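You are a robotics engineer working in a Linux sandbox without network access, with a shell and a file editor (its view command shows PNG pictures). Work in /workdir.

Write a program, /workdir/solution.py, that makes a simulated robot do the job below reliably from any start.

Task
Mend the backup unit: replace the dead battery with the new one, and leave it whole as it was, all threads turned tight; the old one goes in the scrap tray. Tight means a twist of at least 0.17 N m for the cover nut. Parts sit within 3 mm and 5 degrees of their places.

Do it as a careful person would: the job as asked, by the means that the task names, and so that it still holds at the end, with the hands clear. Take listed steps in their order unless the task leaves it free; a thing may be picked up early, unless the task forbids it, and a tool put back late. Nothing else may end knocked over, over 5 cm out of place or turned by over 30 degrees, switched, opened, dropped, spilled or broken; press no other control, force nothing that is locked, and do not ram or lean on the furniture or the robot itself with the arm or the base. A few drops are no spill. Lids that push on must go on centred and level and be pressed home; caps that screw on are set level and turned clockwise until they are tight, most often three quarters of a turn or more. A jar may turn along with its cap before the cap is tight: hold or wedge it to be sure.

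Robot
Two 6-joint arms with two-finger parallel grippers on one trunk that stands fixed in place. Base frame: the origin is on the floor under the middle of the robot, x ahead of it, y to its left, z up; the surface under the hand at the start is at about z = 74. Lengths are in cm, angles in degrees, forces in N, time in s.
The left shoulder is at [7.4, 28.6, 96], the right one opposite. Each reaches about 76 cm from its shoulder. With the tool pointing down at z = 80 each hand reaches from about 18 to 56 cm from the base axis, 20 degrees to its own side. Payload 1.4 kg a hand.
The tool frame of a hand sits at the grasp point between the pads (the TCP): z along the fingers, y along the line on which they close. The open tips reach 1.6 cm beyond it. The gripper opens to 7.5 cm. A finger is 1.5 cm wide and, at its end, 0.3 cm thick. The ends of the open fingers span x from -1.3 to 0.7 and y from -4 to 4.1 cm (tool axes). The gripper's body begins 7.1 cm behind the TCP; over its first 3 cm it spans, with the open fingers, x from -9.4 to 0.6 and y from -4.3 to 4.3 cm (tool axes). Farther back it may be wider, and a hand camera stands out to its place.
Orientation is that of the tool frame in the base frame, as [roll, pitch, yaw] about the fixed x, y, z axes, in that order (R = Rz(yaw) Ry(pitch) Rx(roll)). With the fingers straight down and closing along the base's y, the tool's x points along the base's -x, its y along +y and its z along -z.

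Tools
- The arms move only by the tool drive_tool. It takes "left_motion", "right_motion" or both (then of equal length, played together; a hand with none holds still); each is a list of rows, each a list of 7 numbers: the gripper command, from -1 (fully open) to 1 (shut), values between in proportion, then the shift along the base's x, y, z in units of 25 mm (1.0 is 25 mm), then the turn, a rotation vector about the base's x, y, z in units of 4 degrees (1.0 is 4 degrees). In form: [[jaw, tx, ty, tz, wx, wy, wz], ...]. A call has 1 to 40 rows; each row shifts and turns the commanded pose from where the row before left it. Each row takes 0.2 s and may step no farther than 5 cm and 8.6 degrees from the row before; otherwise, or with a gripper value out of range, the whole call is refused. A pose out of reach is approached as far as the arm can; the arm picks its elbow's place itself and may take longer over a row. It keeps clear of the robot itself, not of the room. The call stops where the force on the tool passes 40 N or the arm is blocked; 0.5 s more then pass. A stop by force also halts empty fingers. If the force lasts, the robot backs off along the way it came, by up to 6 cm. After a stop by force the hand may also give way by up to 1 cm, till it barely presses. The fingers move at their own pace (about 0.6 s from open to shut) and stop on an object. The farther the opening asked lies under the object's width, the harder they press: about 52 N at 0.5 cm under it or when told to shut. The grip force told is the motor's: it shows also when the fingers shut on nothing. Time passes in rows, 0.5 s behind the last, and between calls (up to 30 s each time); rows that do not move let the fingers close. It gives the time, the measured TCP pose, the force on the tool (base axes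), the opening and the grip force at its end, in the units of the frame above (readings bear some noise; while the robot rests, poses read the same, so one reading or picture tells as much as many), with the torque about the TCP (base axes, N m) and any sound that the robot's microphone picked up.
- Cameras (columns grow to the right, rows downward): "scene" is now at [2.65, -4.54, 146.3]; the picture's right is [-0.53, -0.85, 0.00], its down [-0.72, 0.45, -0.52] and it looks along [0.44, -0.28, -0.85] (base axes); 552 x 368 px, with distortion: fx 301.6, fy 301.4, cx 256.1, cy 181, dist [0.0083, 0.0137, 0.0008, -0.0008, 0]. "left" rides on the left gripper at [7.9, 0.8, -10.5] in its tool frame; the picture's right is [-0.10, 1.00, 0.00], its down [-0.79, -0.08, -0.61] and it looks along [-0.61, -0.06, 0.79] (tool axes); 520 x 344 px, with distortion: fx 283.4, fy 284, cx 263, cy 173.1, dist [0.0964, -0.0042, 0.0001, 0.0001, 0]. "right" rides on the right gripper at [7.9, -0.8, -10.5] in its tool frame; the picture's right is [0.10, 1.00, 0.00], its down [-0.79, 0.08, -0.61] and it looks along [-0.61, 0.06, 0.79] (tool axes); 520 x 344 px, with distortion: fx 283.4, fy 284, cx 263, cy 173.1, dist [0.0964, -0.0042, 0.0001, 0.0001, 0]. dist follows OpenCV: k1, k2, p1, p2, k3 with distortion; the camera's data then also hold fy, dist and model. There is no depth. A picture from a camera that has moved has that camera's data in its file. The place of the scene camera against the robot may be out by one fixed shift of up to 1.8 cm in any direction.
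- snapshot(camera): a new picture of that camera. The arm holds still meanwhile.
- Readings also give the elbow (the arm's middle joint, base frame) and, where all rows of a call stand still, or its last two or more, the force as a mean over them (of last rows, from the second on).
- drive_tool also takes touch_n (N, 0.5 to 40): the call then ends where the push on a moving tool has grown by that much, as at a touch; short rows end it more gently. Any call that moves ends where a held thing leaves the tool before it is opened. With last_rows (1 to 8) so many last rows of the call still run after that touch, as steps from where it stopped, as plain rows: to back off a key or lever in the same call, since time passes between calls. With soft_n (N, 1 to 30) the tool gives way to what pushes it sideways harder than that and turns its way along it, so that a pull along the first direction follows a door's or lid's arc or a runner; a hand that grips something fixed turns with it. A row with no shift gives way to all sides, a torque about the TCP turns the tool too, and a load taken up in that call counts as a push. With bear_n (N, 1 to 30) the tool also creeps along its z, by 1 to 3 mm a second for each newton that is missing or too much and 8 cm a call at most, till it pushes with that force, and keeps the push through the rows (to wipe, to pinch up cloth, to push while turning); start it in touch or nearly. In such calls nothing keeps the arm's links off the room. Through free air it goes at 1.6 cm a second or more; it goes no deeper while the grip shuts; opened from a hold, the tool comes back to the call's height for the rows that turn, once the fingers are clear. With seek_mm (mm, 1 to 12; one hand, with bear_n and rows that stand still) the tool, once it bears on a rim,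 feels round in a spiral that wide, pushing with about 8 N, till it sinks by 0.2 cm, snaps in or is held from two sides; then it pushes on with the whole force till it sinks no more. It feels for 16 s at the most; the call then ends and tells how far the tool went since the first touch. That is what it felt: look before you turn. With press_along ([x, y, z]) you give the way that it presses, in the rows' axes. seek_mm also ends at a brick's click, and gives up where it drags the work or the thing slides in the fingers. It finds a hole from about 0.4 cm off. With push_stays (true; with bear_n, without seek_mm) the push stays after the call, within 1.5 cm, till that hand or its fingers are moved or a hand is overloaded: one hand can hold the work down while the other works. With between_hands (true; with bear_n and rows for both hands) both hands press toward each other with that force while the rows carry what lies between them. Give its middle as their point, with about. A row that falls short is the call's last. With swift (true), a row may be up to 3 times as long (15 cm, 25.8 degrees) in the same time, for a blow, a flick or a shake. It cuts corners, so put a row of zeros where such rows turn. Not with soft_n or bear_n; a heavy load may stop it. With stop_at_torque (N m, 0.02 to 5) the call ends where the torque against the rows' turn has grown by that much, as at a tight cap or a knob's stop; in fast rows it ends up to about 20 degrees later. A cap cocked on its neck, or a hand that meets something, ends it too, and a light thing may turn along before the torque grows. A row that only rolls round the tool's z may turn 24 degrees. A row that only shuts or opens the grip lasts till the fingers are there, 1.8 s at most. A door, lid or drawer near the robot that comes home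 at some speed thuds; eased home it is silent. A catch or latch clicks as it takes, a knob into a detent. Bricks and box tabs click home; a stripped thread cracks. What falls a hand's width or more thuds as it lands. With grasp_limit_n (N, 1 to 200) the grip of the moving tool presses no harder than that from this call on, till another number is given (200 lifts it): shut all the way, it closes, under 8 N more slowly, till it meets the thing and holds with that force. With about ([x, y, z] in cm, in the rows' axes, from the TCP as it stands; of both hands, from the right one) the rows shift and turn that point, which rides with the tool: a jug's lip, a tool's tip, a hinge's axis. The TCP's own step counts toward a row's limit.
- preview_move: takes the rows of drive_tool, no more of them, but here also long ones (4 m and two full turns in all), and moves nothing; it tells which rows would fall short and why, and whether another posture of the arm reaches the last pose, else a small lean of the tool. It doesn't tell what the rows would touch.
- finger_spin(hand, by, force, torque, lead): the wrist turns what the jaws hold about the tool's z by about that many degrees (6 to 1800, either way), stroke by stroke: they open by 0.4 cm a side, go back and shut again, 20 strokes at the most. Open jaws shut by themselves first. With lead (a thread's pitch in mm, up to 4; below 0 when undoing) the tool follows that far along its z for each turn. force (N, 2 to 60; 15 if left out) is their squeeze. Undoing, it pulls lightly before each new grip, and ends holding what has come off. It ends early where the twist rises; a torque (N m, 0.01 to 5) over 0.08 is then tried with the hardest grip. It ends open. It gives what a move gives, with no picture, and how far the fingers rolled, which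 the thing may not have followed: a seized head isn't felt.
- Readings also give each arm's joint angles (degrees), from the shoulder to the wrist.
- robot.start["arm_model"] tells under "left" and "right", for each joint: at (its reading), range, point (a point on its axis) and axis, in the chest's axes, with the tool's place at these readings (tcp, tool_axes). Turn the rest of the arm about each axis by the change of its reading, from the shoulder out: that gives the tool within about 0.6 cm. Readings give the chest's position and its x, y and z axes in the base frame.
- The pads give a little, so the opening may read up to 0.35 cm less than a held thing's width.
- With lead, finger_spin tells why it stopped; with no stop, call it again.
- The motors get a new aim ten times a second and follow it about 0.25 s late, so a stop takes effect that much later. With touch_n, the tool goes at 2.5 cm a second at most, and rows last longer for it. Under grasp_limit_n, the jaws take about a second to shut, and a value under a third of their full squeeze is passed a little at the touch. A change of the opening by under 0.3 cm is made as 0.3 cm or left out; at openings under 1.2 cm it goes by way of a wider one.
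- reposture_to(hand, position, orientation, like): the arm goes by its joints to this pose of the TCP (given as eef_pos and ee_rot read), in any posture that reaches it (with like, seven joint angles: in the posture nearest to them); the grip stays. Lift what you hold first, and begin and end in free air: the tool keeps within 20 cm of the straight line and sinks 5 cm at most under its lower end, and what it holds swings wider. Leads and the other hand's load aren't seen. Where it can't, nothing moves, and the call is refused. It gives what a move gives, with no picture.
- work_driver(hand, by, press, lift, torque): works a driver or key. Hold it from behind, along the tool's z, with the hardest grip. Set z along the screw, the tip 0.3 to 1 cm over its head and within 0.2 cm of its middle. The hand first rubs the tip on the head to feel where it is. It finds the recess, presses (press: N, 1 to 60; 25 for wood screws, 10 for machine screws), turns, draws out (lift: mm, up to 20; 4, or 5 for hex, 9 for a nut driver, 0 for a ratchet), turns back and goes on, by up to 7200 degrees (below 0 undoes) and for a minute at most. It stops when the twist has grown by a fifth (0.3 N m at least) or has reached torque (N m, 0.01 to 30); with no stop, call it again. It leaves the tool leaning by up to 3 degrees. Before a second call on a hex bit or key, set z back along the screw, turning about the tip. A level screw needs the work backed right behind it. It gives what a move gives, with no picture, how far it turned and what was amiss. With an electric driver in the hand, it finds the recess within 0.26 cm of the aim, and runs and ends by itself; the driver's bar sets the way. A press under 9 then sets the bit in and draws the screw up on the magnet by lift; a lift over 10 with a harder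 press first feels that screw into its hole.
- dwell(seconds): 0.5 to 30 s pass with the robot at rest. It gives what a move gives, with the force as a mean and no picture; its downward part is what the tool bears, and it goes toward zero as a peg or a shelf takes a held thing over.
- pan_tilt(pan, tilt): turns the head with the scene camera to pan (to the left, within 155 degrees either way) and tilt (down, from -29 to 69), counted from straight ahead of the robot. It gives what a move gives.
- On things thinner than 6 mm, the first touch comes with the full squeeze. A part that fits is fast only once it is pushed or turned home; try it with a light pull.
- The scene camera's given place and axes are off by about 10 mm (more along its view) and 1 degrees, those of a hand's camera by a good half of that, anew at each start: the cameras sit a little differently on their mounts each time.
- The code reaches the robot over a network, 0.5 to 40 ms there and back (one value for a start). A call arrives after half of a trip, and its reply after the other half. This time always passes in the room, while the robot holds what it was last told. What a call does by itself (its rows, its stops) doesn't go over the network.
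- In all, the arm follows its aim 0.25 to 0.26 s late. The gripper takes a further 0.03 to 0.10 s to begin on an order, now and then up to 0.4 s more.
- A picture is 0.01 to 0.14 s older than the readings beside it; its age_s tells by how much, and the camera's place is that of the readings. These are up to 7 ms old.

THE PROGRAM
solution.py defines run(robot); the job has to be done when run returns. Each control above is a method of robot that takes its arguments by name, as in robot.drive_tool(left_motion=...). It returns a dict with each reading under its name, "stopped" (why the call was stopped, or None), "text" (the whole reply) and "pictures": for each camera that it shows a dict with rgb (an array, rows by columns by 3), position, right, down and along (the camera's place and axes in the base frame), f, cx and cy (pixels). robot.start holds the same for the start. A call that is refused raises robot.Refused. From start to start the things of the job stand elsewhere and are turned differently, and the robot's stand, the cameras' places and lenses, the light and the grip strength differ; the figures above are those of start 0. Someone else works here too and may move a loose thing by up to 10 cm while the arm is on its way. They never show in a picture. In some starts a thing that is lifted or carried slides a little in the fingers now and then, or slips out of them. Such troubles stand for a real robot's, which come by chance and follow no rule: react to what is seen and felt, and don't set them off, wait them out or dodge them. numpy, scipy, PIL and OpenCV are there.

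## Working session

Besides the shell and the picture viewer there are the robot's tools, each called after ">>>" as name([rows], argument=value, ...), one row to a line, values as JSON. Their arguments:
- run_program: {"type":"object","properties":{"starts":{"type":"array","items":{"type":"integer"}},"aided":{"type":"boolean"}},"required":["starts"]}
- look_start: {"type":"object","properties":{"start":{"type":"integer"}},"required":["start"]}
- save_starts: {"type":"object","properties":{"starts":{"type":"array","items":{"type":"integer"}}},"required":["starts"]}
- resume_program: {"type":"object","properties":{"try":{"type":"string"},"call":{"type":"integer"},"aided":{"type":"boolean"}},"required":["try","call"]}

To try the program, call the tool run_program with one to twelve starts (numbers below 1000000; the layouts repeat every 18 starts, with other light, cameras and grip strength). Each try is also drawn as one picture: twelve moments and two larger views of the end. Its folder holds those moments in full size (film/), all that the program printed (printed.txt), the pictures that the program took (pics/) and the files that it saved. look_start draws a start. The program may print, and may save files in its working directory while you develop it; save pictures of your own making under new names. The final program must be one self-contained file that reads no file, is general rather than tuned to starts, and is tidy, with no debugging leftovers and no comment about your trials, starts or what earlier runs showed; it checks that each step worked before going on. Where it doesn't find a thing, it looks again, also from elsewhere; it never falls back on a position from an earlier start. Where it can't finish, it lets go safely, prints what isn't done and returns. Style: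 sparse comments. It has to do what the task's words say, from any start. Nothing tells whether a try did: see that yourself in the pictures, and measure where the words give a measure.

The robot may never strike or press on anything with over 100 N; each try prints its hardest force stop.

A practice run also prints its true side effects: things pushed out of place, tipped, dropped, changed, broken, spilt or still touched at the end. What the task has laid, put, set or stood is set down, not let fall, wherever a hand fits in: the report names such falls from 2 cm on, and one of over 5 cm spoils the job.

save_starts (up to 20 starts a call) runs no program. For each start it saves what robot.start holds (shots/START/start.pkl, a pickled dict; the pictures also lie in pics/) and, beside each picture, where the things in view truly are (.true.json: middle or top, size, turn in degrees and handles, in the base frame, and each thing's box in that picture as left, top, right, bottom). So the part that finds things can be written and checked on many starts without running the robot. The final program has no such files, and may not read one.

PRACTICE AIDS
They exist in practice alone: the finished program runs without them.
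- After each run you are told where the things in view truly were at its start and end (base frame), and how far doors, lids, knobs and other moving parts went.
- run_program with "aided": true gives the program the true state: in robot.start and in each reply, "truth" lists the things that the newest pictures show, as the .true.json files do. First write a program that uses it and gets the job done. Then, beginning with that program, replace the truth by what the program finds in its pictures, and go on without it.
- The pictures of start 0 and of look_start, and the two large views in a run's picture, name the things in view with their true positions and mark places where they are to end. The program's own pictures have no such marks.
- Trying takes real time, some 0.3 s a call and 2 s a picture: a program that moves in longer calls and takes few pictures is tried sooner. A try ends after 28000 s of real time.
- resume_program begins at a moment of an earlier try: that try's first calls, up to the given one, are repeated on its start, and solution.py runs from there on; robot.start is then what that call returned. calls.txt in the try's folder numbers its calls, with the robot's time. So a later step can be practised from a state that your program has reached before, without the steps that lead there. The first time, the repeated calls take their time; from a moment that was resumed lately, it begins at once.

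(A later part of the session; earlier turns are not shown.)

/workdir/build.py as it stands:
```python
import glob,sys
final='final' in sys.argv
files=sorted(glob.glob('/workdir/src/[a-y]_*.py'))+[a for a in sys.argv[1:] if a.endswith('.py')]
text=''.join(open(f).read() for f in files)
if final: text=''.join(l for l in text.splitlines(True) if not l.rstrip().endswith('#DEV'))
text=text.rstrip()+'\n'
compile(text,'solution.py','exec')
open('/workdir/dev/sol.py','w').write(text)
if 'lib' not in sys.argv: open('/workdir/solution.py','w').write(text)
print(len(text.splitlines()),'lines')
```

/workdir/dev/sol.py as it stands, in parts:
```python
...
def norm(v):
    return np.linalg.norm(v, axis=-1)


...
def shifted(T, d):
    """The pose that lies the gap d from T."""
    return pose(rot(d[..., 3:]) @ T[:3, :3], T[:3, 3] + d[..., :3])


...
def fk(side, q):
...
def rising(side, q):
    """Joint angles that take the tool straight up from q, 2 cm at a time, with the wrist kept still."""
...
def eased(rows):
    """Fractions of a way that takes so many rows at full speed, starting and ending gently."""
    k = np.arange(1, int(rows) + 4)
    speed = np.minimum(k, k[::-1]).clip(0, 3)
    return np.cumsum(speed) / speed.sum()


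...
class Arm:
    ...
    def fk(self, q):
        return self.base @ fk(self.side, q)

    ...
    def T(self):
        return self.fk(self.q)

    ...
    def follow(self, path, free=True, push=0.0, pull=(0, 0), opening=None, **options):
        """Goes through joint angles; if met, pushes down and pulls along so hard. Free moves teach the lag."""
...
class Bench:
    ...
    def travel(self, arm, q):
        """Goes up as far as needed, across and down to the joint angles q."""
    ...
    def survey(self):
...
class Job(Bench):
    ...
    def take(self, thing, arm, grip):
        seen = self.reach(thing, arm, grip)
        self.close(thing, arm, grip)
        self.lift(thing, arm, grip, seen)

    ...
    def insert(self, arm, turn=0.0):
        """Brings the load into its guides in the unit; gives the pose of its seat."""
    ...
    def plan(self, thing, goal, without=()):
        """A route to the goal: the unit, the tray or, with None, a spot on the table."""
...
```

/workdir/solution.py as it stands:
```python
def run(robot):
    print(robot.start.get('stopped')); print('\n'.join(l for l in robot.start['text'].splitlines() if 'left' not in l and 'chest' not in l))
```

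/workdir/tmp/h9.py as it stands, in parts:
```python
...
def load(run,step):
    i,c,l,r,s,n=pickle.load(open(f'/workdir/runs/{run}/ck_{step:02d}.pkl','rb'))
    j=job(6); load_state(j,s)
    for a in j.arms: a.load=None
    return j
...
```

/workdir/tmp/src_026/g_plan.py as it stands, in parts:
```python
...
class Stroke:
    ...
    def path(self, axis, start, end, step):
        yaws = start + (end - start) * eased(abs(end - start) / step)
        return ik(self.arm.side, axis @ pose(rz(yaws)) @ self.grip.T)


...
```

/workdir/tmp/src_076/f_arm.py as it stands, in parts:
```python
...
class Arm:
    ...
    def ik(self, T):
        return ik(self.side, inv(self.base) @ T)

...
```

```bash
cd /workdir && grep -n "STIFFNESS =\|MOST_LEAD =" src/*.py; cat > tmp/z_stretch.py <<'E'


def paced2(side, corners, slow):
    corners = np.array(corners)
    corners = np.vstack([*np.linspace(corners[:-1], corners[1:], 6, False, axis=1), corners[-1]])
    turns, shifts = np.abs(np.diff(corners, axis=0)).max(1), norm(np.diff(fk(side, corners)[:, :3, 3], axis=0))
    care = np.interp(corners[1:, 2], (35, 50), (slow, 1))
    at = np.r_[0, np.cumsum(care * np.maximum(turns / 7, shifts / 3.5))]
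    return np.transpose([np.interp(at[-1] * eased(at[-1]), at, q) for q in corners.T])


def run(robot):
    job = Job(robot)
    job.survey()
    leg = job.plan(job.new, job.case)[0]
    arm = leg.arm
    job.take(job.new, arm, leg.grip)
    near = np.array([0., 25, 85, 55, 80, -20])
    job.travel(arm, near)
    for slow in (1, 3):
        res = []
        for elbow in (23, 26, 30):
            for wrist in ((64, 54, -65), (40, 84, -6)):
                q = np.array([5., 85 - elbow * 0.75, elbow, *wrist])
                job.link.knocks = 0
                a = arm.follow(paced2(arm.side, [arm.q, *rising(arm.side, q)[3::-1]], slow))
                z0, e0 = arm.T[2, 3], arm.raw[2]
                b = arm.follow(paced2(arm.side, [*rising(arm.side, arm.q)[:3], near], slow))
                res.append('e%d w%d in:%d(%.0f z%.0f) out:%d dz%.1f' % (elbow, wrist[0], a, e0, z0, b, arm.T[2, 3] - z0))
                if not b:
                    job.travel(arm, near)
        print(arm.name, slow, res)
E
python build.py tmp/z_stretch.py; python - <<'E'
import sys,numpy as np
sys.path.insert(0,'/workdir/tmp'); import final_077 as S
np.set_printoptions(precision=1,suppress=True)
for e in (23,26,30):
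    for w in ((64,54,-65),(40,84,-6)): print(S.fk(-1,np.array([5,85-e*.75,e,*w]))[:3,3])
print(S.fk(-1,np.array([0., 25, 85, 55, 80, -20]))[:3,3])
E
```

```text
src/f_arm.py:5:STIFFNESS = np.repeat([146, 18], 3)  # N cm per degree
src/f_arm.py:6:MOST_LEAD = 8.8  # with the command much farther from the tool, the arm counts as blocked
2198 lines
[ 64.4 -18.3  89.9]
[ 72.  -22.9  92.7]
[ 63.8 -18.4  90.4]
[ 71.4 -23.   93.1]
[ 62.9 -18.4  91.1]
[ 70.5 -23.1  93.7]
[ 46.5 -28.6  92.9]
```

>>> run_program(starts=[422,416], aided=true)

```text
start 422: the program crashed; ended at 102 s after 55 calls; force stops 0; side effects: ups battery is still touched; picture: runs/087_start422/film.png
truly, at the start (base frame, cm): backup unit case middle [53.0, 13.8, 78.9], turned -66.0 degrees; new battery middle [59.2, -5.5, 76.8], turned -91.0 degrees; backup unit cover middle [53.0, 13.8, 81.5], turned -66.0 degrees; cover nut middle [47.3, 19.1, 83.6], turned -66.0 degrees; cover nut middle [53.1, 5.9, 83.6], turned -66.0 degrees; scrap tray top [44.8, -17.2, 74.4], turned -86.0 degrees; scrap tray middle [44.8, -17.2, 75.7], turned -86.0 degrees
truly, at the end (base frame, cm): backup unit case middle [53.0, 13.8, 78.9], turned -66.0 degrees; new battery middle [59.2, -5.5, 76.8], turned -91.0 degrees; backup unit cover middle [53.0, 13.8, 81.5], turned -66.0 degrees; cover nut middle [47.3, 19.1, 83.6], turned -66.0 degrees; cover nut middle [53.1, 5.9, 83.6], turned -66.0 degrees; scrap tray top [44.8, -17.2, 74.4], turned -86.0 degrees; scrap tray middle [44.8, -17.2, 75.7], turned -86.0 degrees; backup unit leaflet middle [79.8, 9.9, 87.3], turned -86.0 degrees; folded orange t-shirt middle [50.7, -47.7, 76.9], turned -89.0 degrees; folded orange t-shirt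 middle [52.5, -48.4, 74.9], turned -91.0 degrees; orange t-shirt middle [82.7, -43.4, 78.8], its own corners (two of the hem, then the upper outer ends) [[73.3, -44.2, 74.8], [83.7, -41.4, 74.6], [74.7, -56.3, 75.6], [75.8, -37.4, 74.5]], the middle of its top edge [93.8, -46.6, 74.8], 12% lying open
Traceback (most recent call last):
  File "solution.py", line 2183, in run
    job.take(job.new, arm, leg.grip)
    ~~~~~~~~^^^^^^^^^^^^^^^^^^^^^^^^
  File "solution.py", line 1761, in take
    seen = self.reach(thing, arm, grip)
  File "solution.py", line 1745, in reach
    raise Trouble(f'the fingers are held off the {thing.name}')
<run_path>.Trouble: the fingers are held off the new battery

start 416: the program ran to its end; ended at 216 s after 86 calls; force stops 0; side effects: ups battery is still touched; picture: runs/087_start416/film.png
truly, at the start (base frame, cm): backup unit case middle [50.8, 20.7, 78.9], turned -62.0 degrees; new battery middle [56.7, 1.4, 76.8], turned -100.0 degrees; backup unit cover middle [50.8, 20.7, 81.5], turned -62.0 degrees; cover nut middle [44.6, 25.6, 83.6], turned -62.0 degrees; cover nut middle [51.5, 12.9, 83.6], turned -62.0 degrees; scrap tray top [41.3, -10.6, 74.4], turned -83.0 degrees; scrap tray middle [41.3, -10.6, 75.7], turned -83.0 degrees
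truly, at the end (base frame, cm): backup unit case middle [50.8, 20.7, 78.9], turned -62.0 degrees; new battery middle [46.1, -29.1, 90.3], turned -157.0 degrees; backup unit cover middle [50.8, 20.7, 81.5], turned -62.0 degrees; cover nut middle [44.6, 25.6, 83.6], turned -62.0 degrees; cover nut middle [51.5, 12.9, 83.6], turned -62.0 degrees; scrap tray top [41.3, -10.6, 74.4], turned -83.0 degrees; folded orange t-shirt middle [50.7, -42.7, 76.9], turned -89.0 degrees; folded orange t-shirt middle [52.5, -43.4, 74.9], turned -91.0 degrees; scrap tray middle [41.3, -10.6, 75.7], turned -83.0 degrees; orange t-shirt middle [82.7, -38.4, 78.8], its own corners (two of the hem, then the upper outer ends) [[73.3, -39.2, 74.8], [83.7, -36.4, 74.6], [74.7, -51.3, 75.6], [75.8, -32.4, 74.5]], the middle of its top edge [93.8, -41.6, 74.8], 12% lying open; washing basket middle [83.5, -40.6, 78.2], turned -90.0 degrees
right 1 ['e23 w64 in:1(23 z90) out:1 dz3.3', 'e23 w40 in:1(24 z92) out:1 dz1.3', 'e26 w64 in:1(25 z90) out:1 dz2.7', 'e26 w40 in:1(28 z94) out:1 dz-0.3', 'e30 w64 in:1(30 z92) out:1 dz1.3', 'e30 w40 in:1(30 z94) out:1 dz-0.8']
right 3 ['e23 w64 in:1(26 z89) out:1 dz4.3', 'e23 w40 in:1(25 z92) out:1 dz1.5', 'e26 w64 in:1(24 z91) out:1 dz2.7', 'e26 w40 in:1(26 z94) out:1 dz-0.4', 'e30 w64 in:1(31 z92) out:1 dz1.5', 'e30 w40 in:1(29 z93) out:1 dz-0.2']
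```

```bash
cd /workdir && tail -8 runs/087_start422/log.txt | cut -c1-250; tail -9 runs/087_start422/calls.txt; grep -n "DEV" src/f_arm.py | cut -c1-250; grep -h "held off\|trouble" runs/06[0-9]_*/log.txt runs/076_*/log.txt | cut -d' ' -f3- | cut -c1-70 | sort | uniq -c | sort -rn | head -20
```

```text
45 84 travel right 0 0 [25. 48. 62. 50. 88. -5.] miss [-0.09 -0.09  0.09  0.13 -0.01 -0.04]
46 84 snap 15 right
46 84 see new battery 0.40 fit 0.89 430 like 0.76 [ 0.11  0.12 -0.12 -0.38  0.08  0.92] err [ 0.57  0.65 -0.12  0.41]
46 84 route new battery r x3.0 yaw180 lean40/0 ->(40,2,-90) c13.1 ; l x0.0 yaw-0 lean20/0 ->(51,13,-66) c13.1
48 93 travel right 0 1 [ 16.  71.  31.  64.  52. -69.] miss [-0.03 -0.57  2.5  -1.21  0.04  0.16]
49 93 snap 16 right
49 93 see new battery 0.40 fit 0.71 229 like 0.70 [ 0.26  0.14  0.06 -0.14  0.15 -0.25] err [0.83 0.78 0.06 0.16]
54 100 reach new battery [-0.73 -0.12 -2.07 -0.39  2.03  0.04]
47 90.5 s drive_tool
48 93.4 s drive_tool
49 93.4 s snapshot
50 94.8 s drive_tool
51 96.6 s drive_tool
52 97.9 s drive_tool
53 99.0 s drive_tool
54 100.4 s drive_tool
55 101.7 s drive_tool
15:        note_call(robot.start); DEV['calls'] = 0  #DEV
23:        note_call(reply)  #DEV
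96:            keep('moves3', dict(call=DEV['calls'], arm=self.name, raw=self.raw, aim=self.aim, aim_q=self.aim_q, heading=self.heading, weight=self.weight, mode=DEV.get('mode'), F=self.reading('contact_force'), M=self.reading('torque'), lag=self.lag
98:                log('STOPPED', reply['stopped'])  #DEV
124:        DEV['mode'] = dict(free=free, push=push, n=len(path), options=options, start=start - self.offset, at=at - self.offset, turned_at=turned_at - self.offset)  #DEV
130:                log('SHORT', self.q - at)  #DEV
181:        log('pull', gap(T, self.T), self.reading('contact_force'))  #DEV
211:        log('mount', match.fit, untwist(inv(inv(view.camera) @ fk(self.side, self.raw)) @ match.T))  #DEV
219:        keep_view(view, self.name, self.link.readings, mount=self.mount, raw=self.raw, offset=self.offset, heading=self.heading, play=self.play, base=self.base)  #DEV
      2 TROUBLE the fingers are held off the new battery
```

```bash
cd /workdir && cat > tmp/mv.py <<'E'
import sys,pickle,numpy as np
sys.path.insert(0,'/workdir/tmp'); import final_077 as S
np.set_printoptions(precision=1,suppress=True,linewidth=220)
f=open(f'/workdir/runs/{sys.argv[1]}/moves3.pkl','rb'); a,b=int(sys.argv[2]),int(sys.argv[3])
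while True:
    try: m=pickle.load(f)
    except EOFError: break
    if a<=m['call']<=b:
        s=1 if m['arm']=='left' else -1
        T=S.fk(s,m['raw'])
        cmd=S.shifted(m['aim'],-m['lag'][:6])
        print(m['call'],m['arm'][0],'n',m['mode']['n'],'raw',m['raw'],'want',m['mode']['at'],'aim_q',m['aim_q'],'ik(aim)',S.ik(s,cmd),'\n     p',T[:3,3],'want',S.fk(s,m['mode']['at'])[:3,3],'aim',m['aim'][:3,3],'h',m['heading'],'F',m['F'],'lag',m['lag'][:6].round(2))
E
python tmp/mv.py 087_start422 45 56; sed -n 96p src/f_arm.py
```

```text
45 r n 8 raw [25.1 47.7 61.6 47.2 89.8 -1.4] want [25.  47.8 61.5 47.  89.7 -1.4] aim_q [25.4 48.9 60.9 47.6 90.2 -1. ] ik(aim) [25.4 48.9 60.9 47.6 90.2 -1. ] 
     p [53.3 -7.9 87.5] want [53.4 -7.9 87.5] aim [53.2 -7.8 86.9] h [ 1.  1. -1.  1.  1.  1.] F [2.3 0.6 0.3] lag [ 0.  -0.   0.1  0.1 -0.1 -0. ]
47 r n 0 raw [25.1 47.8 61.6 47.2 89.8 -1.4] want [24.9 47.7 61.6 47.1 89.7 -1.5] aim_q [25.4 48.9 60.9 47.6 90.2 -1. ] ik(aim) [25.4 48.9 60.9 47.7 90.2 -1. ] 
     p [53.3 -7.9 87.5] want [53.4 -8.  87.6] aim [53.2 -7.8 86.9] h [ 1.  1. -1.  1.  1.  1.] F [-4.8 -3.1 -0.7] lag [ 0.1  0.   0.1  0.1 -0.2 -0. ]
48 r n 12 raw [ 15.8  70.5  33.2  59.9  53.3 -65.5] want [ 15.9  71.   30.7  61.   53.3 -65.6] aim_q [ 15.6  72.3  30.1  61.6  52.9 -66. ] ik(aim) [ 15.5  72.3  30.1  61.6  52.9 -66. ] 
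     p [58.9 -8.1 82.1] want [59.2 -7.8 82.8] aim [59.1 -8.1 82.1] h [-1.  1. -1.  1. -1. -1.] F [-13.4  -1.8  -0.1] lag [ 0.1  0.   0.1  0.1 -0.2 -0. ]
50 r n 3 raw [ 16.1  73.9  25.4  62.2  53.6 -65.1] want [ 16.   73.2  27.7  61.8  53.5 -65.1] aim_q [ 16.4  74.5  27.1  62.4  54.  -64.7] ik(aim) [ 16.4  74.5  27.   62.4  54.  -64.7] 
     p [60.  -7.5 82.7] want [59.5 -7.7 82.2] aim [59.2 -7.5 81.4] h [ 1.  1. -1.  1.  1.  1.] F [-12.4  -3.8   0. ] lag [ 0.1  0.   0.1  0.1 -0.2  0. ]
51 r n 6 raw [ 16.3  75.7  34.4  54.2  53.7 -65. ] want [ 16.1  73.7  34.2  54.8  53.6 -65.1] aim_q [ 16.5  75.   34.8  54.2  54.  -64.7] ik(aim) [ 16.5  75.   34.8  54.2  54.  -64.7] 
     p [59.  -7.6 77. ] want [59.5 -7.6 78.9] aim [59.  -7.5 77.5] h [ 1.  1.  1. -1.  1.  1.] F [16.9  1.  -2. ] lag [ 0.1  0.   0.1  0.1 -0.1  0. ]
52 r n 4 raw [ 16.5  73.6  32.6  55.8  53.3 -64.8] want [ 16.1  73.7  34.2  54.8  53.5 -65.1] aim_q [ 16.5  72.5  33.6  55.3  53.1 -64.7] ik(aim) [ 16.5  72.6  33.5  55.4  53.1 -64.7] 
     p [59.6 -7.1 79.8] want [59.5 -7.6 78.9] aim [59.7 -7.  80.6] h [ 1. -1. -1.  1. -1.  1.] F [-5.2 -1.9 -0.8] lag [ 0.  -0.   0.1  0.1  0.   0. ]
53 r n 3 raw [ 15.9  74.3  35.7  54.   53.6 -65.4] want [ 16.1  73.7  34.2  54.8  53.5 -65.1] aim_q [ 15.7  74.9  34.8  54.2  54.  -65.5] ik(aim) [ 15.7  74.9  34.9  54.1  54.  -65.5] 
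     p [59.1 -7.9 77.6] want [59.5 -7.6 78.9] aim [59.4 -8.2 77.6] h [-1.  1.  1. -1.  1. -1.] F [ 6.9  3.1 -0.3] lag [ 0.  -0.   0.1  0.1  0.   0. ]
54 r n 4 raw [ 15.9  72.4  32.3  55.9  53.8 -65.1] want [ 16.1  73.7  34.2  54.8  53.5 -65.1] aim_q [ 15.7  72.6  33.6  55.3  54.  -64.7] ik(aim) [ 15.7  72.5  33.7  55.3  54.  -64.7] 
     p [60.3 -7.7 81.1] want [59.5 -7.6 78.9] aim [60.1 -8.  80.4] h [-1. -1. -1.  1.  1.  1.] F [7.  1.3 1.1] lag [ 0.  -0.   0.1  0.1  0.  -0. ]
55 r n 4 raw [ 15.8  74.3  22.5  64.3  53.3 -65. ] want [ 16.   73.6  25.3  63.8  53.6 -65.2] aim_q [ 15.7  74.8  24.7  64.3  53.1 -64.7] ik(aim) [ 15.7  74.9  24.5  64.5  53.1 -64.7] 
     p [60.1 -7.6 83.7] want [59.5 -7.7 82.9] aim [59.3 -8.  82.2] h [-1.  1. -1.  1. -1.  1.] F [-9.3 -1.7  0.8] lag [ 0.  -0.   0.1  0.1  0.  -0. ]
            keep('moves3', dict(call=DEV['calls'], arm=self.name, raw=self.raw, aim=self.aim, aim_q=self.aim_q, heading=self.heading, weight=self.weight, mode=DEV.get('mode'), F=self.reading('contact_force'), M=self.reading('torque'), lag=self.lag.copy(), width=self.width, stopped=reply['stopped'], rows=len(rows) - i))  #DEV
```

```bash
cd /workdir && python build.py && df -h /workdir | tail -1 && du -sh runs | tail -1 && cat tmp/near.py
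```

```text
2166 lines
/dev/vda        252G   13G   69G  16% /
12G	runs
import re,glob,sys,numpy as np
def vecs(l): return [np.array(v.split(),float) for v in re.findall(r'\[([-\d\s.e+]*)\]',l)]
for d in sorted(sum((glob.glob(f'/workdir/runs/{a}_*') for a in sys.argv[1:]),[])):
    L=open(d+'/log.txt').read().splitlines(); out=[]
    for i,l in enumerate(L):
        w=l.split()
        if len(w)<3: continue
        k=w[2]
        if k in('TROUBLE','DROPPED','SHORT','bad') or (k=='STOPPED' and 'torque' not in l): out.append(l[:120])
        elif k=='put' and ' put ' not in L[i+1] and (vecs(l)[0][2]>.55 or np.abs(vecs(l)[1]).max()>14): out.append(l[:130])
        elif k=='reach' and np.linalg.norm(vecs(l)[0][:3])>.42: out.append(l[:120])
        elif k=='above' and int(re.search(r'above \D*(\d+)',l).group(1))>=2: out.append(l[:60])
        elif k=='seat' and float(re.search(r'seat \D*([\d.]+)',l).group(1))<.55: out.append(l[:100])
        elif k=='gauge' and float(re.search(r'fit ([\d.]+)',l).group(1))<.5: out.append(l[:120])
        elif k=='route' and 'NONE' in l and 'new battery' not in l: out.append(l[:80])
        elif k in('lift','landed','rubbed','press') and np.abs(vecs(l)[1]).max()>17: out.append(l[:130])
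    print(d[-12:],*out[:9],sep='\n    ')
```

>>> run_program(starts=[612,615,617,618,619,620,622,625,626,627,629,637], aided=true)

```text
start 612: the program ran to its end; ended at 1159 s after 673 calls; force stops 0; side effects: none; picture: runs/088_start612/film.png
truly, at the start (base frame, cm): backup unit case middle [49.4, -6.7, 78.9], turned -157.0 degrees; new battery middle [31.5, -49.3, 76.8], turned 148.0 degrees; backup unit cover middle [49.4, -6.7, 81.5], turned -157.0 degrees; cover nut middle [54.8, -1.0, 83.6], turned -157.0 degrees; cover nut middle [41.6, -6.6, 83.6], turned -157.0 degrees; scrap tray middle [14.4, -50.8, 75.7], turned -140.0 degrees; backup unit leaflet middle [47.0, -58.8, 87.3], turned -135.0 degrees
truly, at the end (base frame, cm): backup unit case middle [49.4, -6.6, 78.9], turned -158.0 degrees; new battery middle [48.5, -4.7, 77.6], turned -158.0 degrees; clamp bar middle [48.1, -3.8, 81.2], turned -157.0 degrees; backup unit cover middle [49.3, -6.7, 81.5], turned -157.0 degrees; contact bridge middle [49.8, -7.6, 80.3], turned -157.0 degrees; cover nut middle [54.9, -1.0, 83.6], turned -128.0 degrees; cover nut middle [41.5, -6.5, 83.6], turned -30.0 degrees; dead battery middle [14.2, -50.4, 77.2], turned 130.0 degrees; scrap tray middle [14.4, -50.8, 75.7], turned -140.0 degrees; backup unit leaflet middle [47.0, -58.8, 87.3], turned -135.0 degrees; folded orange t-shirt middle [-5.0, -69.6, 76.9], turned -134.0 degrees; folded orange t-shirt middle [-4.2, -71.3, 74.9], turned -136.0 degrees
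The battery is replaced and the unit is closed.

start 615: the program ran to its end; ended at 1166 s after 630 calls; force stops 0; side effects: none; picture: runs/088_start615/film.png
truly, at the start (base frame, cm): backup unit case middle [52.1, 17.9, 78.9], turned -73.0 degrees; new battery middle [70.9, -13.6, 76.8], turned -85.0 degrees; backup unit cover middle [52.1, 17.9, 81.5], turned -73.0 degrees; cover nut middle [47.0, 23.8, 83.6], turned -73.0 degrees; cover nut middle [51.3, 10.1, 83.6], turned -73.0 degrees; scrap tray middle [50.9, -23.6, 75.7], turned -93.0 degrees
truly, at the end (base frame, cm): backup unit case middle [52.1, 17.9, 78.9], turned -73.0 degrees; backup unit cover middle [52.0, 17.8, 81.5], turned -72.0 degrees; cover nut middle [47.0, 23.8, 83.6], turned -41.0 degrees; cover nut middle [51.3, 10.1, 83.6], turned 145.0 degrees; dead battery middle [48.5, -23.8, 77.2], turned -53.0 degrees
The battery is replaced and the unit is closed.

start 617: the program ran to its end; ended at 1093 s after 587 calls; force stops 0; side effects: none; picture: runs/088_start617/film.png
truly, at the start (base frame, cm): backup unit case middle [49.9, 29.5, 78.9], turned -61.0 degrees; new battery middle [70.7, -4.6, 76.8], turned -3.0 degrees; backup unit cover middle [49.9, 29.6, 81.5], turned -61.0 degrees; cover nut middle [43.7, 34.3, 83.6], turned -61.0 degrees; cover nut middle [50.7, 21.8, 83.6], turned -61.0 degrees; scrap tray top [53.2, -22.2, 74.4], turned -122.0 degrees; scrap tray middle [53.2, -22.2, 75.7], turned -122.0 degrees
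truly, at the end (base frame, cm): backup unit case middle [49.9, 29.5, 78.9], turned -61.0 degrees; backup unit cover middle [49.7, 29.5, 81.5], turned -61.0 degrees; cover nut middle [43.7, 34.3, 83.6], turned -51.0 degrees; cover nut middle [50.6, 21.7, 83.6], turned -34.0 degrees; dead battery middle [52.5, -22.3, 77.2], turned -32.0 degrees
The battery is replaced and the unit is closed.

start 618: the program ran to its end; ended at 1138 s after 636 calls; force stops 0; side effects: none; picture: runs/088_start618/film.png
truly, at the start (base frame, cm): backup unit case middle [55.4, 23.2, 78.9], turned -117.0 degrees; new battery middle [71.9, -11.1, 76.8], turned -25.0 degrees; backup unit cover middle [55.4, 23.2, 81.5], turned -117.0 degrees; cover nut middle [55.9, 31.0, 83.6], turned -117.0 degrees; cover nut middle [49.4, 18.2, 83.6], turned -117.0 degrees; scrap tray top [52.9, -24.1, 74.4], turned -107.0 degrees; scrap tray middle [52.9, -24.1, 75.7], turned -107.0 degrees
truly, at the end (base frame, cm): backup unit case middle [55.1, 23.2, 78.9], turned -116.0 degrees; backup unit cover middle [55.1, 23.2, 81.5], turned -115.0 degrees; cover nut middle [55.4, 31.1, 83.6], turned -118.0 degrees; cover nut middle [49.2, 18.1, 83.6], turned -122.0 degrees; dead battery middle [52.3, -24.3, 77.2], turned 164.0 degrees
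The battery is replaced and the unit is closed.

start 619: the program ran to its end; ended at 1179 s after 647 calls; force stops 0; side effects: none; picture: runs/088_start619/film.png
truly, at the start (base frame, cm): backup unit case middle [49.1, 10.2, 78.9], turned -73.0 degrees; new battery middle [73.8, 11.2, 76.8], turned -47.0 degrees; backup unit cover middle [49.1, 10.2, 81.5], turned -73.0 degrees; cover nut middle [44.0, 16.1, 83.6], turned -73.0 degrees; cover nut middle [48.3, 2.4, 83.6], turned -73.0 degrees; scrap tray top [70.2, -7.0, 74.4], turned -34.0 degrees
truly, at the end (base frame, cm): backup unit case middle [49.1, 10.1, 78.9], turned -72.0 degrees; backup unit cover middle [49.0, 10.1, 81.5], turned -72.0 degrees; cover nut middle [43.9, 16.1, 83.6], turned -60.0 degrees; cover nut middle [48.3, 2.3, 83.6], turned -93.0 degrees; dead battery middle [68.8, -8.4, 77.2], turned -153.0 degrees; scrap tray top [70.2, -7.0, 74.4], turned -34.0 degrees; screen cloth middle [16.2, 59.0, 74.3], its own corners [[17.2, 44.7, 74.3], [30.3, 59.4, 74.3], [15.5, 72.7, 74.3], [2.4, 57.9, 74.3]], 100% lying open; screwdriver middle [36.4, 74.2, 75.1], turned -135.0 degrees; charger box middle [3.5, -79.2, 75.8], turned -131.0 degrees
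The battery is replaced and the unit is closed.

start 620: the program ran to its end; ended at 1198 s after 673 calls; force stops 0; side effects: none; picture: runs/088_start620/film.png
truly, at the start (base frame, cm): backup unit case middle [53.0, 13.8, 78.9], turned -66.0 degrees; new battery middle [59.2, -5.5, 76.8], turned -91.0 degrees; backup unit cover middle [53.0, 13.8, 81.5], turned -66.0 degrees; cover nut middle [47.3, 19.1, 83.6], turned -66.0 degrees; cover nut middle [53.1, 5.9, 83.6], turned -66.0 degrees; scrap tray middle [44.8, -17.2, 75.7], turned -86.0 degrees
truly, at the end (base frame, cm): backup unit case middle [53.0, 13.8, 78.9], turned -66.0 degrees; backup unit cover middle [52.8, 13.8, 81.5], turned -66.0 degrees; cover nut middle [47.2, 19.1, 83.6], turned -17.0 degrees; cover nut middle [53.1, 5.9, 83.6], turned 124.0 degrees; dead battery middle [45.8, -17.1, 77.2], turned -25.0 degrees; folded orange t-shirt middle [50.7, -47.7, 76.9], turned -89.0 degrees; folded orange t-shirt middle [52.5, -48.4, 74.9], turned -91.0 degrees
The battery is replaced and the unit is closed.

start 622: the program ran to its end; ended at 1242 s after 662 calls; force stops 0; side effects: none; picture: runs/088_start622/film.png
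truly, at the start (base frame, cm): backup unit case middle [53.8, 20.4, 78.9], turned -148.0 degrees; new battery middle [59.6, 0.3, 76.8], turned -72.0 degrees; backup unit cover middle [53.8, 20.4, 81.5], turned -148.0 degrees; cover nut middle [58.3, 26.8, 83.6], turned -148.0 degrees; cover nut middle [46.1, 19.2, 83.6], turned -148.0 degrees; scrap tray top [42.3, -15.9, 74.4], turned -84.0 degrees; scrap tray middle [42.3, -15.9, 75.7], turned -84.0 degrees
truly, at the end (base frame, cm): backup unit case middle [53.4, 20.6, 78.9], turned -146.0 degrees; backup unit cover middle [53.3, 20.7, 81.5], turned -146.0 degrees; cover nut middle [57.7, 27.2, 83.6], turned -127.0 degrees; cover nut middle [45.7, 19.2, 83.6], turned -128.0 degrees; dead battery middle [41.8, -16.0, 77.2], turned 166.0 degrees; folded orange t-shirt middle [50.7, -42.7, 76.9], turned -89.0 degrees; folded orange t-shirt middle [52.5, -43.4, 74.9], turned -91.0 degrees
The battery is replaced and the unit is closed.

start 625: the program ran to its end; ended at 1086 s after 604 calls; force stops 0; side effects: none; picture: runs/088_start625/film.png
truly, at the start (base frame, cm): backup unit case middle [50.9, 18.8, 78.9], turned -74.0 degrees; new battery middle [68.5, 0.2, 76.8], turned -119.0 degrees; backup unit cover middle [50.9, 18.8, 81.5], turned -74.0 degrees; cover nut middle [45.9, 24.8, 83.6], turned -74.0 degrees; cover nut middle [49.9, 11.0, 83.6], turned -74.0 degrees; scrap tray middle [60.0, -21.7, 75.7], turned -92.0 degrees
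truly, at the end (base frame, cm): backup unit case middle [50.8, 18.8, 78.9], turned -74.0 degrees; backup unit cover middle [50.9, 18.8, 81.5], turned -74.0 degrees; cover nut middle [45.8, 24.8, 83.6], turned -27.0 degrees; cover nut middle [49.9, 11.0, 83.6], turned -177.0 degrees; dead battery middle [59.6, -21.9, 77.2], turned 178.0 degrees; scrap tray top [60.0, -21.7, 74.4], turned -92.0 degrees
The battery is replaced and the unit is closed.

start 626: the program ran to its end; ended at 1162 s after 689 calls; force stops 0; side effects: none; picture: runs/088_start626/film.png
truly, at the start (base frame, cm): backup unit case middle [55.3, 17.8, 78.9], turned -112.0 degrees; new battery middle [73.0, -1.5, 76.8], turned -92.0 degrees; backup unit cover middle [55.3, 17.8, 81.5], turned -112.0 degrees; cover nut middle [55.1, 25.6, 83.6], turned -112.0 degrees; cover nut middle [49.7, 12.3, 83.6], turned -112.0 degrees; scrap tray top [63.1, -17.1, 74.4], turned -88.0 degrees
truly, at the end (base frame, cm): backup unit case middle [55.1, 17.8, 78.9], turned -112.0 degrees; backup unit cover middle [55.1, 17.9, 81.5], turned -112.0 degrees; cover nut middle [54.9, 25.6, 83.6], turned 161.0 degrees; cover nut middle [49.6, 12.2, 83.6], turned -131.0 degrees; dead battery middle [61.3, -16.3, 77.2], turned 151.0 degrees; scrap tray top [63.1, -17.1, 74.4], turned -88.0 degrees
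The battery is replaced and the unit is closed.

start 627: the program ran to its end; ended at 1039 s after 551 calls; force stops 0; side effects: none; picture: runs/088_start627/film.png
truly, at the start (base frame, cm): backup unit case middle [46.5, 18.6, 78.9], turned -97.0 degrees; new battery middle [69.4, 9.7, 76.8], turned -44.0 degrees; backup unit cover middle [46.5, 18.6, 81.5], turned -97.0 degrees; cover nut middle [44.3, 26.1, 83.6], turned -97.0 degrees; cover nut middle [42.5, 11.8, 83.6], turned -97.0 degrees; scrap tray top [66.8, -13.0, 74.4], turned -50.0 degrees; screen cloth middle [9.2, 59.0, 74.3], its own corners [[10.1, 44.7, 74.3], [23.2, 59.4, 74.3], [8.4, 72.7, 74.3], [-4.7, 57.9, 74.3]], 100% lying open
truly, at the end (base frame, cm): backup unit case middle [46.5, 18.6, 78.9], turned -97.0 degrees; backup unit cover middle [46.4, 18.6, 81.5], turned -97.0 degrees; cover nut middle [44.4, 26.1, 83.6], turned -20.0 degrees; cover nut middle [42.5, 11.8, 83.6], turned -142.0 degrees; dead battery middle [66.1, -13.7, 77.2], turned -150.0 degrees; scrap tray top [66.8, -13.0, 74.4], turned -50.0 degrees; screen cloth middle [9.2, 59.0, 74.3], its own corners [[10.1, 44.7, 74.3], [23.2, 59.4, 74.3], [8.4, 72.7, 74.3], [-4.7, 57.9, 74.3]], 100% lying open; screwdriver middle [29.3, 74.2, 75.1], turned -135.0 degrees
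The battery is replaced and the unit is closed.

start 629: the program ran to its end; ended at 1128 s after 609 calls; force stops 0; side effects: none; picture: runs/088_start629/film.png
truly, at the start (base frame, cm): backup unit case middle [52.5, 19.7, 78.9], turned -72.0 degrees; new battery middle [71.9, -8.2, 76.8], turned 147.0 degrees; backup unit cover middle [52.5, 19.7, 81.5], turned -72.0 degrees; cover nut middle [47.3, 25.6, 83.6], turned -72.0 degrees; cover nut middle [51.7, 11.9, 83.6], turned -72.0 degrees; scrap tray top [53.6, -26.1, 74.4], turned -88.0 degrees; scrap tray middle [53.6, -26.1, 75.7], turned -88.0 degrees
truly, at the end (base frame, cm): backup unit case middle [52.4, 19.7, 78.9], turned -73.0 degrees; backup unit cover middle [52.3, 19.7, 81.5], turned -73.0 degrees; cover nut middle [47.3, 25.7, 83.6], turned -94.0 degrees; cover nut middle [51.6, 11.9, 83.6], turned -45.0 degrees; dead battery middle [52.7, -25.8, 77.2], turned 2.0 degrees; scrap tray top [53.6, -26.1, 74.4], turned -88.0 degrees
The battery is replaced and the unit is closed.

start 637: the program ran to its end; ended at 1122 s after 643 calls; force stops 0; side effects: none; picture: runs/088_start637/film.png
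truly, at the start (base frame, cm): backup unit case middle [49.1, 10.2, 78.9], turned -73.0 degrees; new battery middle [73.8, 11.2, 76.8], turned -47.0 degrees; backup unit cover middle [49.1, 10.2, 81.5], turned -73.0 degrees; cover nut middle [44.0, 16.1, 83.6], turned -73.0 degrees; cover nut middle [48.3, 2.4, 83.6], turned -73.0 degrees; scrap tray top [70.2, -7.0, 74.4], turned -34.0 degrees
truly, at the end (base frame, cm): backup unit case middle [49.0, 10.2, 78.9], turned -73.0 degrees; backup unit cover middle [48.9, 10.2, 81.5], turned -73.0 degrees; cover nut middle [43.9, 16.2, 83.6], turned -7.0 degrees; cover nut middle [48.1, 2.4, 83.6], turned -127.0 degrees; dead battery middle [68.8, -8.0, 77.2], turned -153.0 degrees; scrap tray top [70.2, -7.0, 74.4], turned -34.0 degrees; screen cloth middle [16.2, 59.0, 74.3], its own corners [[17.2, 44.7, 74.3], [30.3, 59.4, 74.3], [15.5, 72.7, 74.3], [2.4, 57.9, 74.3]], 100% lying open; screwdriver middle [36.4, 74.2, 75.1], turned -135.0 degrees; charger box middle [3.5, -79.2, 75.8], turned -131.0 degrees
The battery is replaced and the unit is closed.
```

```bash
cd /workdir && python tmp/near.py 088 | cut -c1-130
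```

```text
088_start612
088_start615
    249 486 gauge right nut fit 0.47 44 in tool [ 0.   -0.   -0.    0.01 -0.17 -0.02] width 2.14 [14.18 13.02 13.03]
    299 565 gauge contact bridge fit 0.27 156 in tool [ 0.01 -0.   -0.02 -0.04  0.53  0.12] width 3.50 [35.54 30.93 31.28]
    301 569 put contact bridge 0.20 [ 0.17  0.36  0.62  0.7  -0.44  0.18] [-5.1 -4.6  4.6]
    346 639 reach new battery [-0.29  0.2  -0.4  -0.03  0.54 -0.19]
    374 679 gauge contact bridge fit 0.27 161 in tool [ 0.13 -0.01  0.16 -0.14 -0.59  0.59] width 3.50 [37.65 32.57 32.87]
088_start617
    293 568 TROUBLE the new battery has moved
    296 572 TROUBLE the new battery has moved
    308 591 gauge new battery fit 0.40 140 in tool [ 0.    0.01  0.   -0.09 -0.04  0.22] width 4.28 [43.16 37.69 38.5 ]
088_start618
088_start619
    56 115 STOPPED stopped in row 8 (left hand): the held thing left the tool; the commanded pose is now the measured one
    57 115 DROPPED new battery [29.57  1.19  9.1  -2.99 -7.67 25.25]
    59 117 TROUBLE the new battery is not where it was
    318 606 reach dead battery [ 0.07  0.33  0.27  0.39 -0.43  0.24]
088_start620
    49 102 TROUBLE the new battery is out of reach
    325 592 put dead battery 0.20 [ 0.12 -0.06  0.18 -0.37 -0.11  0.6 ] [-11.1  14.4   1.9]
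088_start622
    166 333 bad width 0.00
    173 343 TROUBLE the left nut is not where it was
    193 395 put left nut 0.20 [-0.35  0.08  0.38  0.01  0.8   0.15] [-3.8  2.  14.4]
    291 584 gauge clamp bar fit 0.45 230 in tool [-0.07  0.01  0.   -0.02  1.71  0.1 ] width 5.50 [67.51 58.5  58.35]
    386 727 gauge clamp bar fit 0.34 229 in tool [-0.    0.   -0.31  0.01 -0.43  0.22] width 5.50 [50.78 44.16 44.08]
088_start625
    245 461 gauge clamp bar fit 0.43 233 in tool [-0.01  0.   -0.01  0.04  0.48  0.05] width 5.50 [80.7  70.85 70.48]
    366 640 gauge clamp bar fit 0.42 231 in tool [-0.17 -0.02 -0.01  0.45  0.07 -0.26] width 5.50 [77.27 67.7  67.16]
088_start626
088_start627
    50 108 TROUBLE the new battery has moved
    53 116 TROUBLE the new battery has moved
    63 135 STOPPED stopped in row 9 (left hand): the arm was blocked; the commanded pose is now the measured one
    64 135 gauge new battery fit 0.48 47 in tool [-0.    0.08 -0.63  0.01  0.1   1.03] width 4.28 [14.95 17.12 16.72]
    74 165 SHORT [-4.35 -0.05  0.15  1.48 -9.02 -6.27]
    272 542 reach dead battery [-0.06  0.48  0.19  0.51 -0.05  0.17]
    275 546 gauge dead battery fit 0.46 84 in tool [-0.6  -0.    0.07  0.1  -0.62 -0.29] width 4.29 [32.79 28.24 28.15]
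088_start629
    289 549 gauge dead battery fit 0.42 104 in tool [-0.17 -0.    0.08  0.07 -0.7  -0.33] width 4.30 [38.02 33.49 35.13]
088_start637
    301 538 reach dead battery [ 0.17  0.21  0.38  0.65 -0.48  0.2 ]
    325 577 gauge new battery fit 0.48 162 in tool [-0.01  0.01 -0.03 -0.13  0.4  -0.08] width 4.29 [65.67 56.95 56.93]
```

```bash
cd /workdir && awk '$1>=150 && $1<=195' runs/088_start622/log.txt | grep -v " snap " | cut -c1-170; echo; awk '$1>=47 && $1<=76' runs/088_start627/log.txt | grep -v " snap " | cut -c1-170; python tmp/mv.py 088_start627 62 64 | cut -c1-230
```

```text
150 306 undo 1920 [ 0.2   0.36  0.21  0.65 -0.11  0.27] [-5.7  3.9 -2.1] [-0.13 -0.01 -0.08] 2.20
153 310 back [ 0.03 -0.17  0.11 -0.09  0.05 -0.14]
154 312 closed 2.20 [ 0.04 -0.15  0.65 -0.13 -0.03 84.89]
155 315 undo 2040 [0.12 0.38 0.25 0.59 0.02 0.29] [-8.7  3.8 -2.9] [-0.08 -0.13 -0.02] 2.16
156 317 pull [-0.28  0.43  0.43  0.55  0.84  0.91] [ -9.    5.2 -12.9]
159 321 back [-0.01 -0.16 -0.01  0.03 -0.2   0.06]
160 323 closed 2.14 [-0.17 -0.24  0.55  0.12  0.51 84.91]
161 326 undo 2160 [-0.06  0.78  0.08  1.06  0.45  0.68] [-9.9  4.7 -4.5] [-0.13 -0.11 -0.07] 2.12
162 327 pull [-0.14  0.77  0.29  0.99  0.98  1.23] [ -6.9   4.5 -10. ]
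165 331 back [ 0.11 -0.19  0.12 -0.13 -0.07 -0.07]
166 333 closed 0.00 [ 0.2  -0.6   1.02 -1.6   0.71 84.47]
166 333 bad width 0.00
169 336 see backup unit 0.40 fit 0.81 461 like 0.82 [-0.3   0.16  0.09  0.   -0.06  1.69] err [ 0.01 -0.18  0.14 -0.33]
169 336 seat left nut 0.86 [-0.04 -0.03  0.5   0.19  0.19 -0.05]
170 339 travel left 0 0 [ 4. 53. 39. 77. 91.  3.] miss [ 0.1   0.44 -0.24  0.03 -0.3  -0.07]
171 339 see backup unit 0.40 fit 0.89 515 like 0.81 [ 0.    0.12  0.06  0.21 -0.07  0.21] err [ 0.01 -0.07  0.11 -0.12]
171 339 seat left nut 0.92 [-0.12  0.06  0.36  0.12 -0.18 -0.03]
172 343 travel left 0 0 [  6.  -3. 139.  -6.  95.   4.] miss [ 0.06 -0.3  -0.37  0.5   0.03  0.16]
173 343 see backup unit 0.40 fit 0.81 566 like 0.84 [-0.14 -0.01 -0.02 -0.07 -0.01 -0.12] err [-0.14 -0.08  0.03 -0.23]
173 343 seat left nut 0.85 [-0.1   0.06  0.45 -0.12  0.05  0.  ]
173 343 TROUBLE the left nut is not where it was
174 347 travel left 0 0 [ 3. 35. 67. 69. 90.  3.] miss [ 0.33  0.22 -0.39  0.1   0.35  0.33]
176 350 travel left 0 0 [-14.  40.  57.  78.  71. -73.] miss [ 0.18  0.07 -0.1   0.14  0.19  0.14]
178 356 travel left 0 0 [ 19.  46.  52.  78. 109.  78.] miss [ 0.03  0.81 -1.73  0.97 -0.22  0.05]
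179 356 fallen left nut 0.77 (array([57.72, 26.98, 83.43]), array([  -0.88,   -1.27, -146.56]), array([-0.01,  0.16,  0.63,  0.72, -0.91, -0.33]), array([ -0.07,  -0.2 , 
179 356 stroke left 38 -280 -155 -235
181 373 travel left 0 1 [ -4.  48.  60.  58.  54. -66.] miss [-0.01 -0.34  0.4  -0.86 -0.11 -0.02]
182 373 see backup unit 0.40 fit 0.83 503 like 0.84 [ 0.04 -0.06  0.07  0.04  0.09  0.09] err [-0.09 -0.14  0.12 -0.15]
183 375 reach left nut [-0.07  0.03 -0.03 -0.03  0.28  0.02]
184 376 closed 2.16 [ 0.05 -0.05 -0.23  0.14  0.09 79.95]
185 379 undo 125 [ 0.6   0.09  1.01  0.46 -1.99  0.06] [-7.5  3.9 -1.2] [-0.07 -0.01 -0.07] 2.16
186 381 pull [ 0.37  0.04  0.92  0.35 -0.76  0.03] [ 1.6  0.8 -0.3]
187 382 pull [ 0.58 -0.1   2.91  0.04 -1.81  0.26] [ 3.2 -0.1 -1.9]
188 384 lift left nut [-0.08 -0.03 -0.27  0.07  0.26  0.05] [-3.  -0.1 -2.7]
189 384 gauge left nut fit 0.87 38 in tool [-0.62  0.   -0.49 -0.02 -0.6   0.03] width 2.16 [32.29 29.45 25.42]
189 384 route left nut l x-0.2 yaw0 lean38/0 ->(38,12,-60) c2.6
190 391 travel left 0 5 [ 22.  18. 137.  -5.  68. -31.] miss [ 0.41 -0.11 -0.1  -0.5   0.   -0.09]
191 391 gauge left nut fit 0.50 38 in tool [ 0.   -0.    0.    0.02  0.31 -0.04] width 2.16 [13.31  7.91  6.89]
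193 395 put left nut 0.20 [-0.35  0.08  0.38  0.01  0.8   0.15] [-3.8  2.  14.4]

47 100 see new battery 0.40 fit 0.81 417 like 0.81 [-0.05 -0.58  0.1  -0.2  -0.03  0.08] err [ 0.52 -0.51  0.1  -0.06]
47 100 === STEP 1 bring the new battery within reach cpu 20
47 100 route new battery l x0.0 yaw-0 lean48/0 ->(44,50,75) c11.7 ; l x0.0 yaw-0 lean10/0 ->(44,18,-97) c11.7
49 108 travel left 0 1 [ 14.  70.  39.  27.  68. -21.] miss [ 0.09  0.3   0.25 -1.21  0.15 -0.14]
50 108 see new battery 0.40 fit 0.08 168 like -0.03 [-0.34 -0.25  0.15 -0.04 -0.13  0.39] err [-1.83  6.93  0.15  1.35]
50 108 see new battery 1.50 fit 0.48 116 like 0.58 [ 1.21 -4.94  1.2   0.28 -0.02 -2.83] err [-0.27  2.22  1.2  -1.87]
50 108 TROUBLE the new battery has moved
50 108 route new battery l x-3.0 yaw-0 lean48/0 ->(40,48,75) c13.4 ; l x0.0 yaw-0 lean10/0 ->(44,18,-97) c13.4
52 116 travel left 1 1 [ 17.  71.  37.  28.  68. -21.] miss [ 0.07 -0.47  0.96 -0.73 -0.19 -0.02]
53 116 see new battery 0.40 fit 0.28 173 like 0.42 [-0.82 -0.72  0.47 -0.03  0.11  0.5 ] err [-1.08  1.52  0.47 -1.36]
53 116 see new battery 1.50 fit 0.61 188 like 0.64 [ 1.15 -3.    0.37 -0.29  0.05  2.26] err [ 0.88 -0.75  0.37  0.39]
53 116 TROUBLE the new battery has moved
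53 116 route new battery l x-3.0 yaw-0 lean55/0 ->(40,47,75) c15.3 ; l x0.0 yaw-0 lean10/0 ->(44,18,-97) c15.3
55 124 travel left 1 1 [ 19.  70.  44.  14.  69. -15.] miss [ 0.03  0.15  0.13 -1.    0.2   0.01]
56 124 see new battery 0.40 fit 0.49 99 like 0.67 [-0.15 -0.04  0.06 -0.07 -0.1   0.08] err [ 0.72 -0.8   0.06  0.48]
56 124 see new battery 1.50 fit 0.57 120 like 0.70 [-0.27  0.02  0.14 -0.87 -1.1  -0.25] err [ 0.56 -0.7   0.14  0.15]
61 130 reach new battery [ 0.09 -0.03  0.34  0.48 -0.15  0.19]
62 132 closed 4.29 [-0.1   0.1  -0.13 -1.21 -1.35 -0.4 ]
63 135 STOPPED stopped in row 9 (left hand): the arm was blocked; the commanded pose is now the measured one
63 135 lift new battery [ 1.79 -1.03  3.7  -2.64 -5.93 -0.69] [ 1.  -0.3 -2.7]
64 135 gauge new battery fit 0.48 47 in tool [-0.    0.08 -0.63  0.01  0.1   1.03] width 4.28 [14.95 17.12 16.72]
65 143 travel left 4 4 [ -7.  16. 137.  -0. 139.  55.] miss [ 3.15 -0.23 -3.41  3.37  5.33 -0.5 ]
66 143 gauge new battery fit 0.92 48 in tool [-0.44 -0.01 -0.14  0.06  0.81 -0.2 ] width 4.29 [47.59 41.62 41.86]
68 148 put new battery 0.20 [-0.1  -0.27  0.03 -0.74  0.34 -0.36] [-1.8 -1.7  6.5]
72 152 see new battery 0.40 fit 0.70 90 like 0.92 [-0.16 -0.06  0.15  0.06  0.05  0.8 ] err [-0.26 -0.19  0.15  1.47]
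72 152 route new battery l x0.0 yaw-0 lean10/0 ->(44,18,-97) c1.6
72 152 route dead battery r x0.0 yaw180 lean40/0 ->(66,-14,-150) c7.4
72 152 route cover l x0.0 yaw-0 lean8/0 ->(30,24,75) c5.6
72 152 === STEP 2 take off the left nut cpu 43
72 152 stroke left 15 -15 200 90
74 165 SHORT [-4.35 -0.05  0.15  1.48 -9.02 -6.27]
75 166 travel left 1 2 [   6.   24.   94.   66.   76. -106.] miss [-4.38 -0.12  0.07  1.46 -8.99 -6.27]
76 167 travel left 0 0 [   6.   24.   94.   66.   76. -106.] miss [-0.06  0.08 -0.04 -0.1  -0.18 -0.22]
62 l n 0 raw [ 18.6  72.1  51.3  -2.1  68.6 -16.7] want [ 18.8  72.2  51.3  -1.9  68.6 -16.2] aim_q [ 18.6  70.8  51.3  -2.4  68.3 -16.6] ik(aim) [ 18.5  70.8  51.2  -2.4  68.3 -16.6] 
     p [69.5  3.5 79.9] want [69.3  3.3 79.7] aim [69.9  3.3 81.7] h [-1. -1.  1. -1. -1. -1.] F [ 9.5 -3.6  0.3] lag [ 0.  -0.   0.2  0.1 -0.  -0. ]
63 l n 8 raw [ 18.9  69.6  50.5   8.   70.  -16.5] want [ 18.9  68.   49.4   4.3  69.1 -16.5] aim_q [ 19.3  66.8  48.9   4.8  69.6 -16.1] ik(aim) [ 19.3  64.3  47.3  -0.1  68.7 -16.1] 
     p [67.7  4.1 80.3] want [69.4  3.3 84.1] aim [71.3  1.9 91.7] h [ 1. -1. -1.  1.  1.  1.] F [ 1.  -0.3 -2.7] lag [ 0.  -0.   0.2  0.1 -0.  -0. ]
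```

```bash
cd /workdir && cat > tmp/tol.py <<'E'
import glob,pickle,numpy as np
np.set_printoptions(precision=2,suppress=True,linewidth=200)
def rel(tr,name):
    c=[t for t in tr if t['name']=='backup unit case']; p=[t for t in tr if t['name']==name and 'centre' in t]
    if not c or not p: return None
    c,p=c[0],p[0]; a=np.radians(c['yaw']); d=np.array(p['centre'])-c['centre']
    return np.array([np.cos(a)*d[0]+np.sin(a)*d[1],-np.sin(a)*d[0]+np.cos(a)*d[1],d[2],(p['yaw']-c['yaw']+180)%360-180])
N=['backup unit cover','clamp bar','contact bridge','new battery']; out={n:[] for n in N}; first={n:[] for n in N}
for d in sorted(glob.glob('/workdir/runs/069_*')+glob.glob('/workdir/runs/076_*')+glob.glob('/workdir/runs/088_*')):
    trs=[pickle.load(open(f,'rb'))['truth'] for f in sorted(glob.glob(d+'/snap*.pkl'))]
    for n in N:
        r=[x for x in (rel(t,n) for t in trs) if x is not None]
        r0=[x for x in (rel(t,'dead battery' if n=='new battery' else n) for t in trs) if x is not None]
        out[n].append(r[-1]); first[n].append(r0[0])
print(trs[-1][0])
for n in N:
    a,b=np.array(out[n]),np.median(first[n],0); e=a-b
    print(n,'nominal',b,'\n  dist max %.2f'%np.linalg.norm(e[:,:3],axis=1).max(),'sorted',np.sort(np.linalg.norm(e[:,:3],axis=1))[-8:],'mean',e.mean(0),'absmax',np.abs(e).max(0))
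E
timeout 550 python tmp/tol.py
```

```text
{'name': 'backup unit case', 'centre': [49.0, 10.2, 78.9], 'size': [20.0, 13.0, 9.9], 'yaw': -73.0, 'tilt': 0, 'foot_top_z': [74.0, 83.9]}
backup unit cover nominal [0.  0.  2.6 0. ] 
  dist max 0.22 sorted [0.2  0.2  0.2  0.2  0.2  0.22 0.22 0.22] mean [ 0.01 -0.07  0.    0.11] absmax [0.18 0.18 0.   1.  ]
clamp bar nominal [ 0.02 -3.1   2.3   0.  ] 
  dist max 0.19 sorted [0.14 0.15 0.15 0.15 0.17 0.18 0.18 0.19] mean [-0.02 -0.02  0.    0.06] absmax [0.16 0.13 0.   1.  ]
contact bridge nominal [0.   0.98 1.3  0.  ] 
  dist max 0.16 sorted [0.14 0.14 0.14 0.14 0.14 0.14 0.14 0.16] mean [0.01 0.04 0.1  0.08] absmax [0.1 0.1 0.1 1. ]
new battery nominal [ 0.01 -2.21 -1.3   0.  ] 
  dist max 0.19 sorted [0.14 0.14 0.14 0.14 0.16 0.16 0.16 0.19] mean [-0.01 -0.03  0.   -0.11] absmax [0.15 0.12 0.   1.  ]
```

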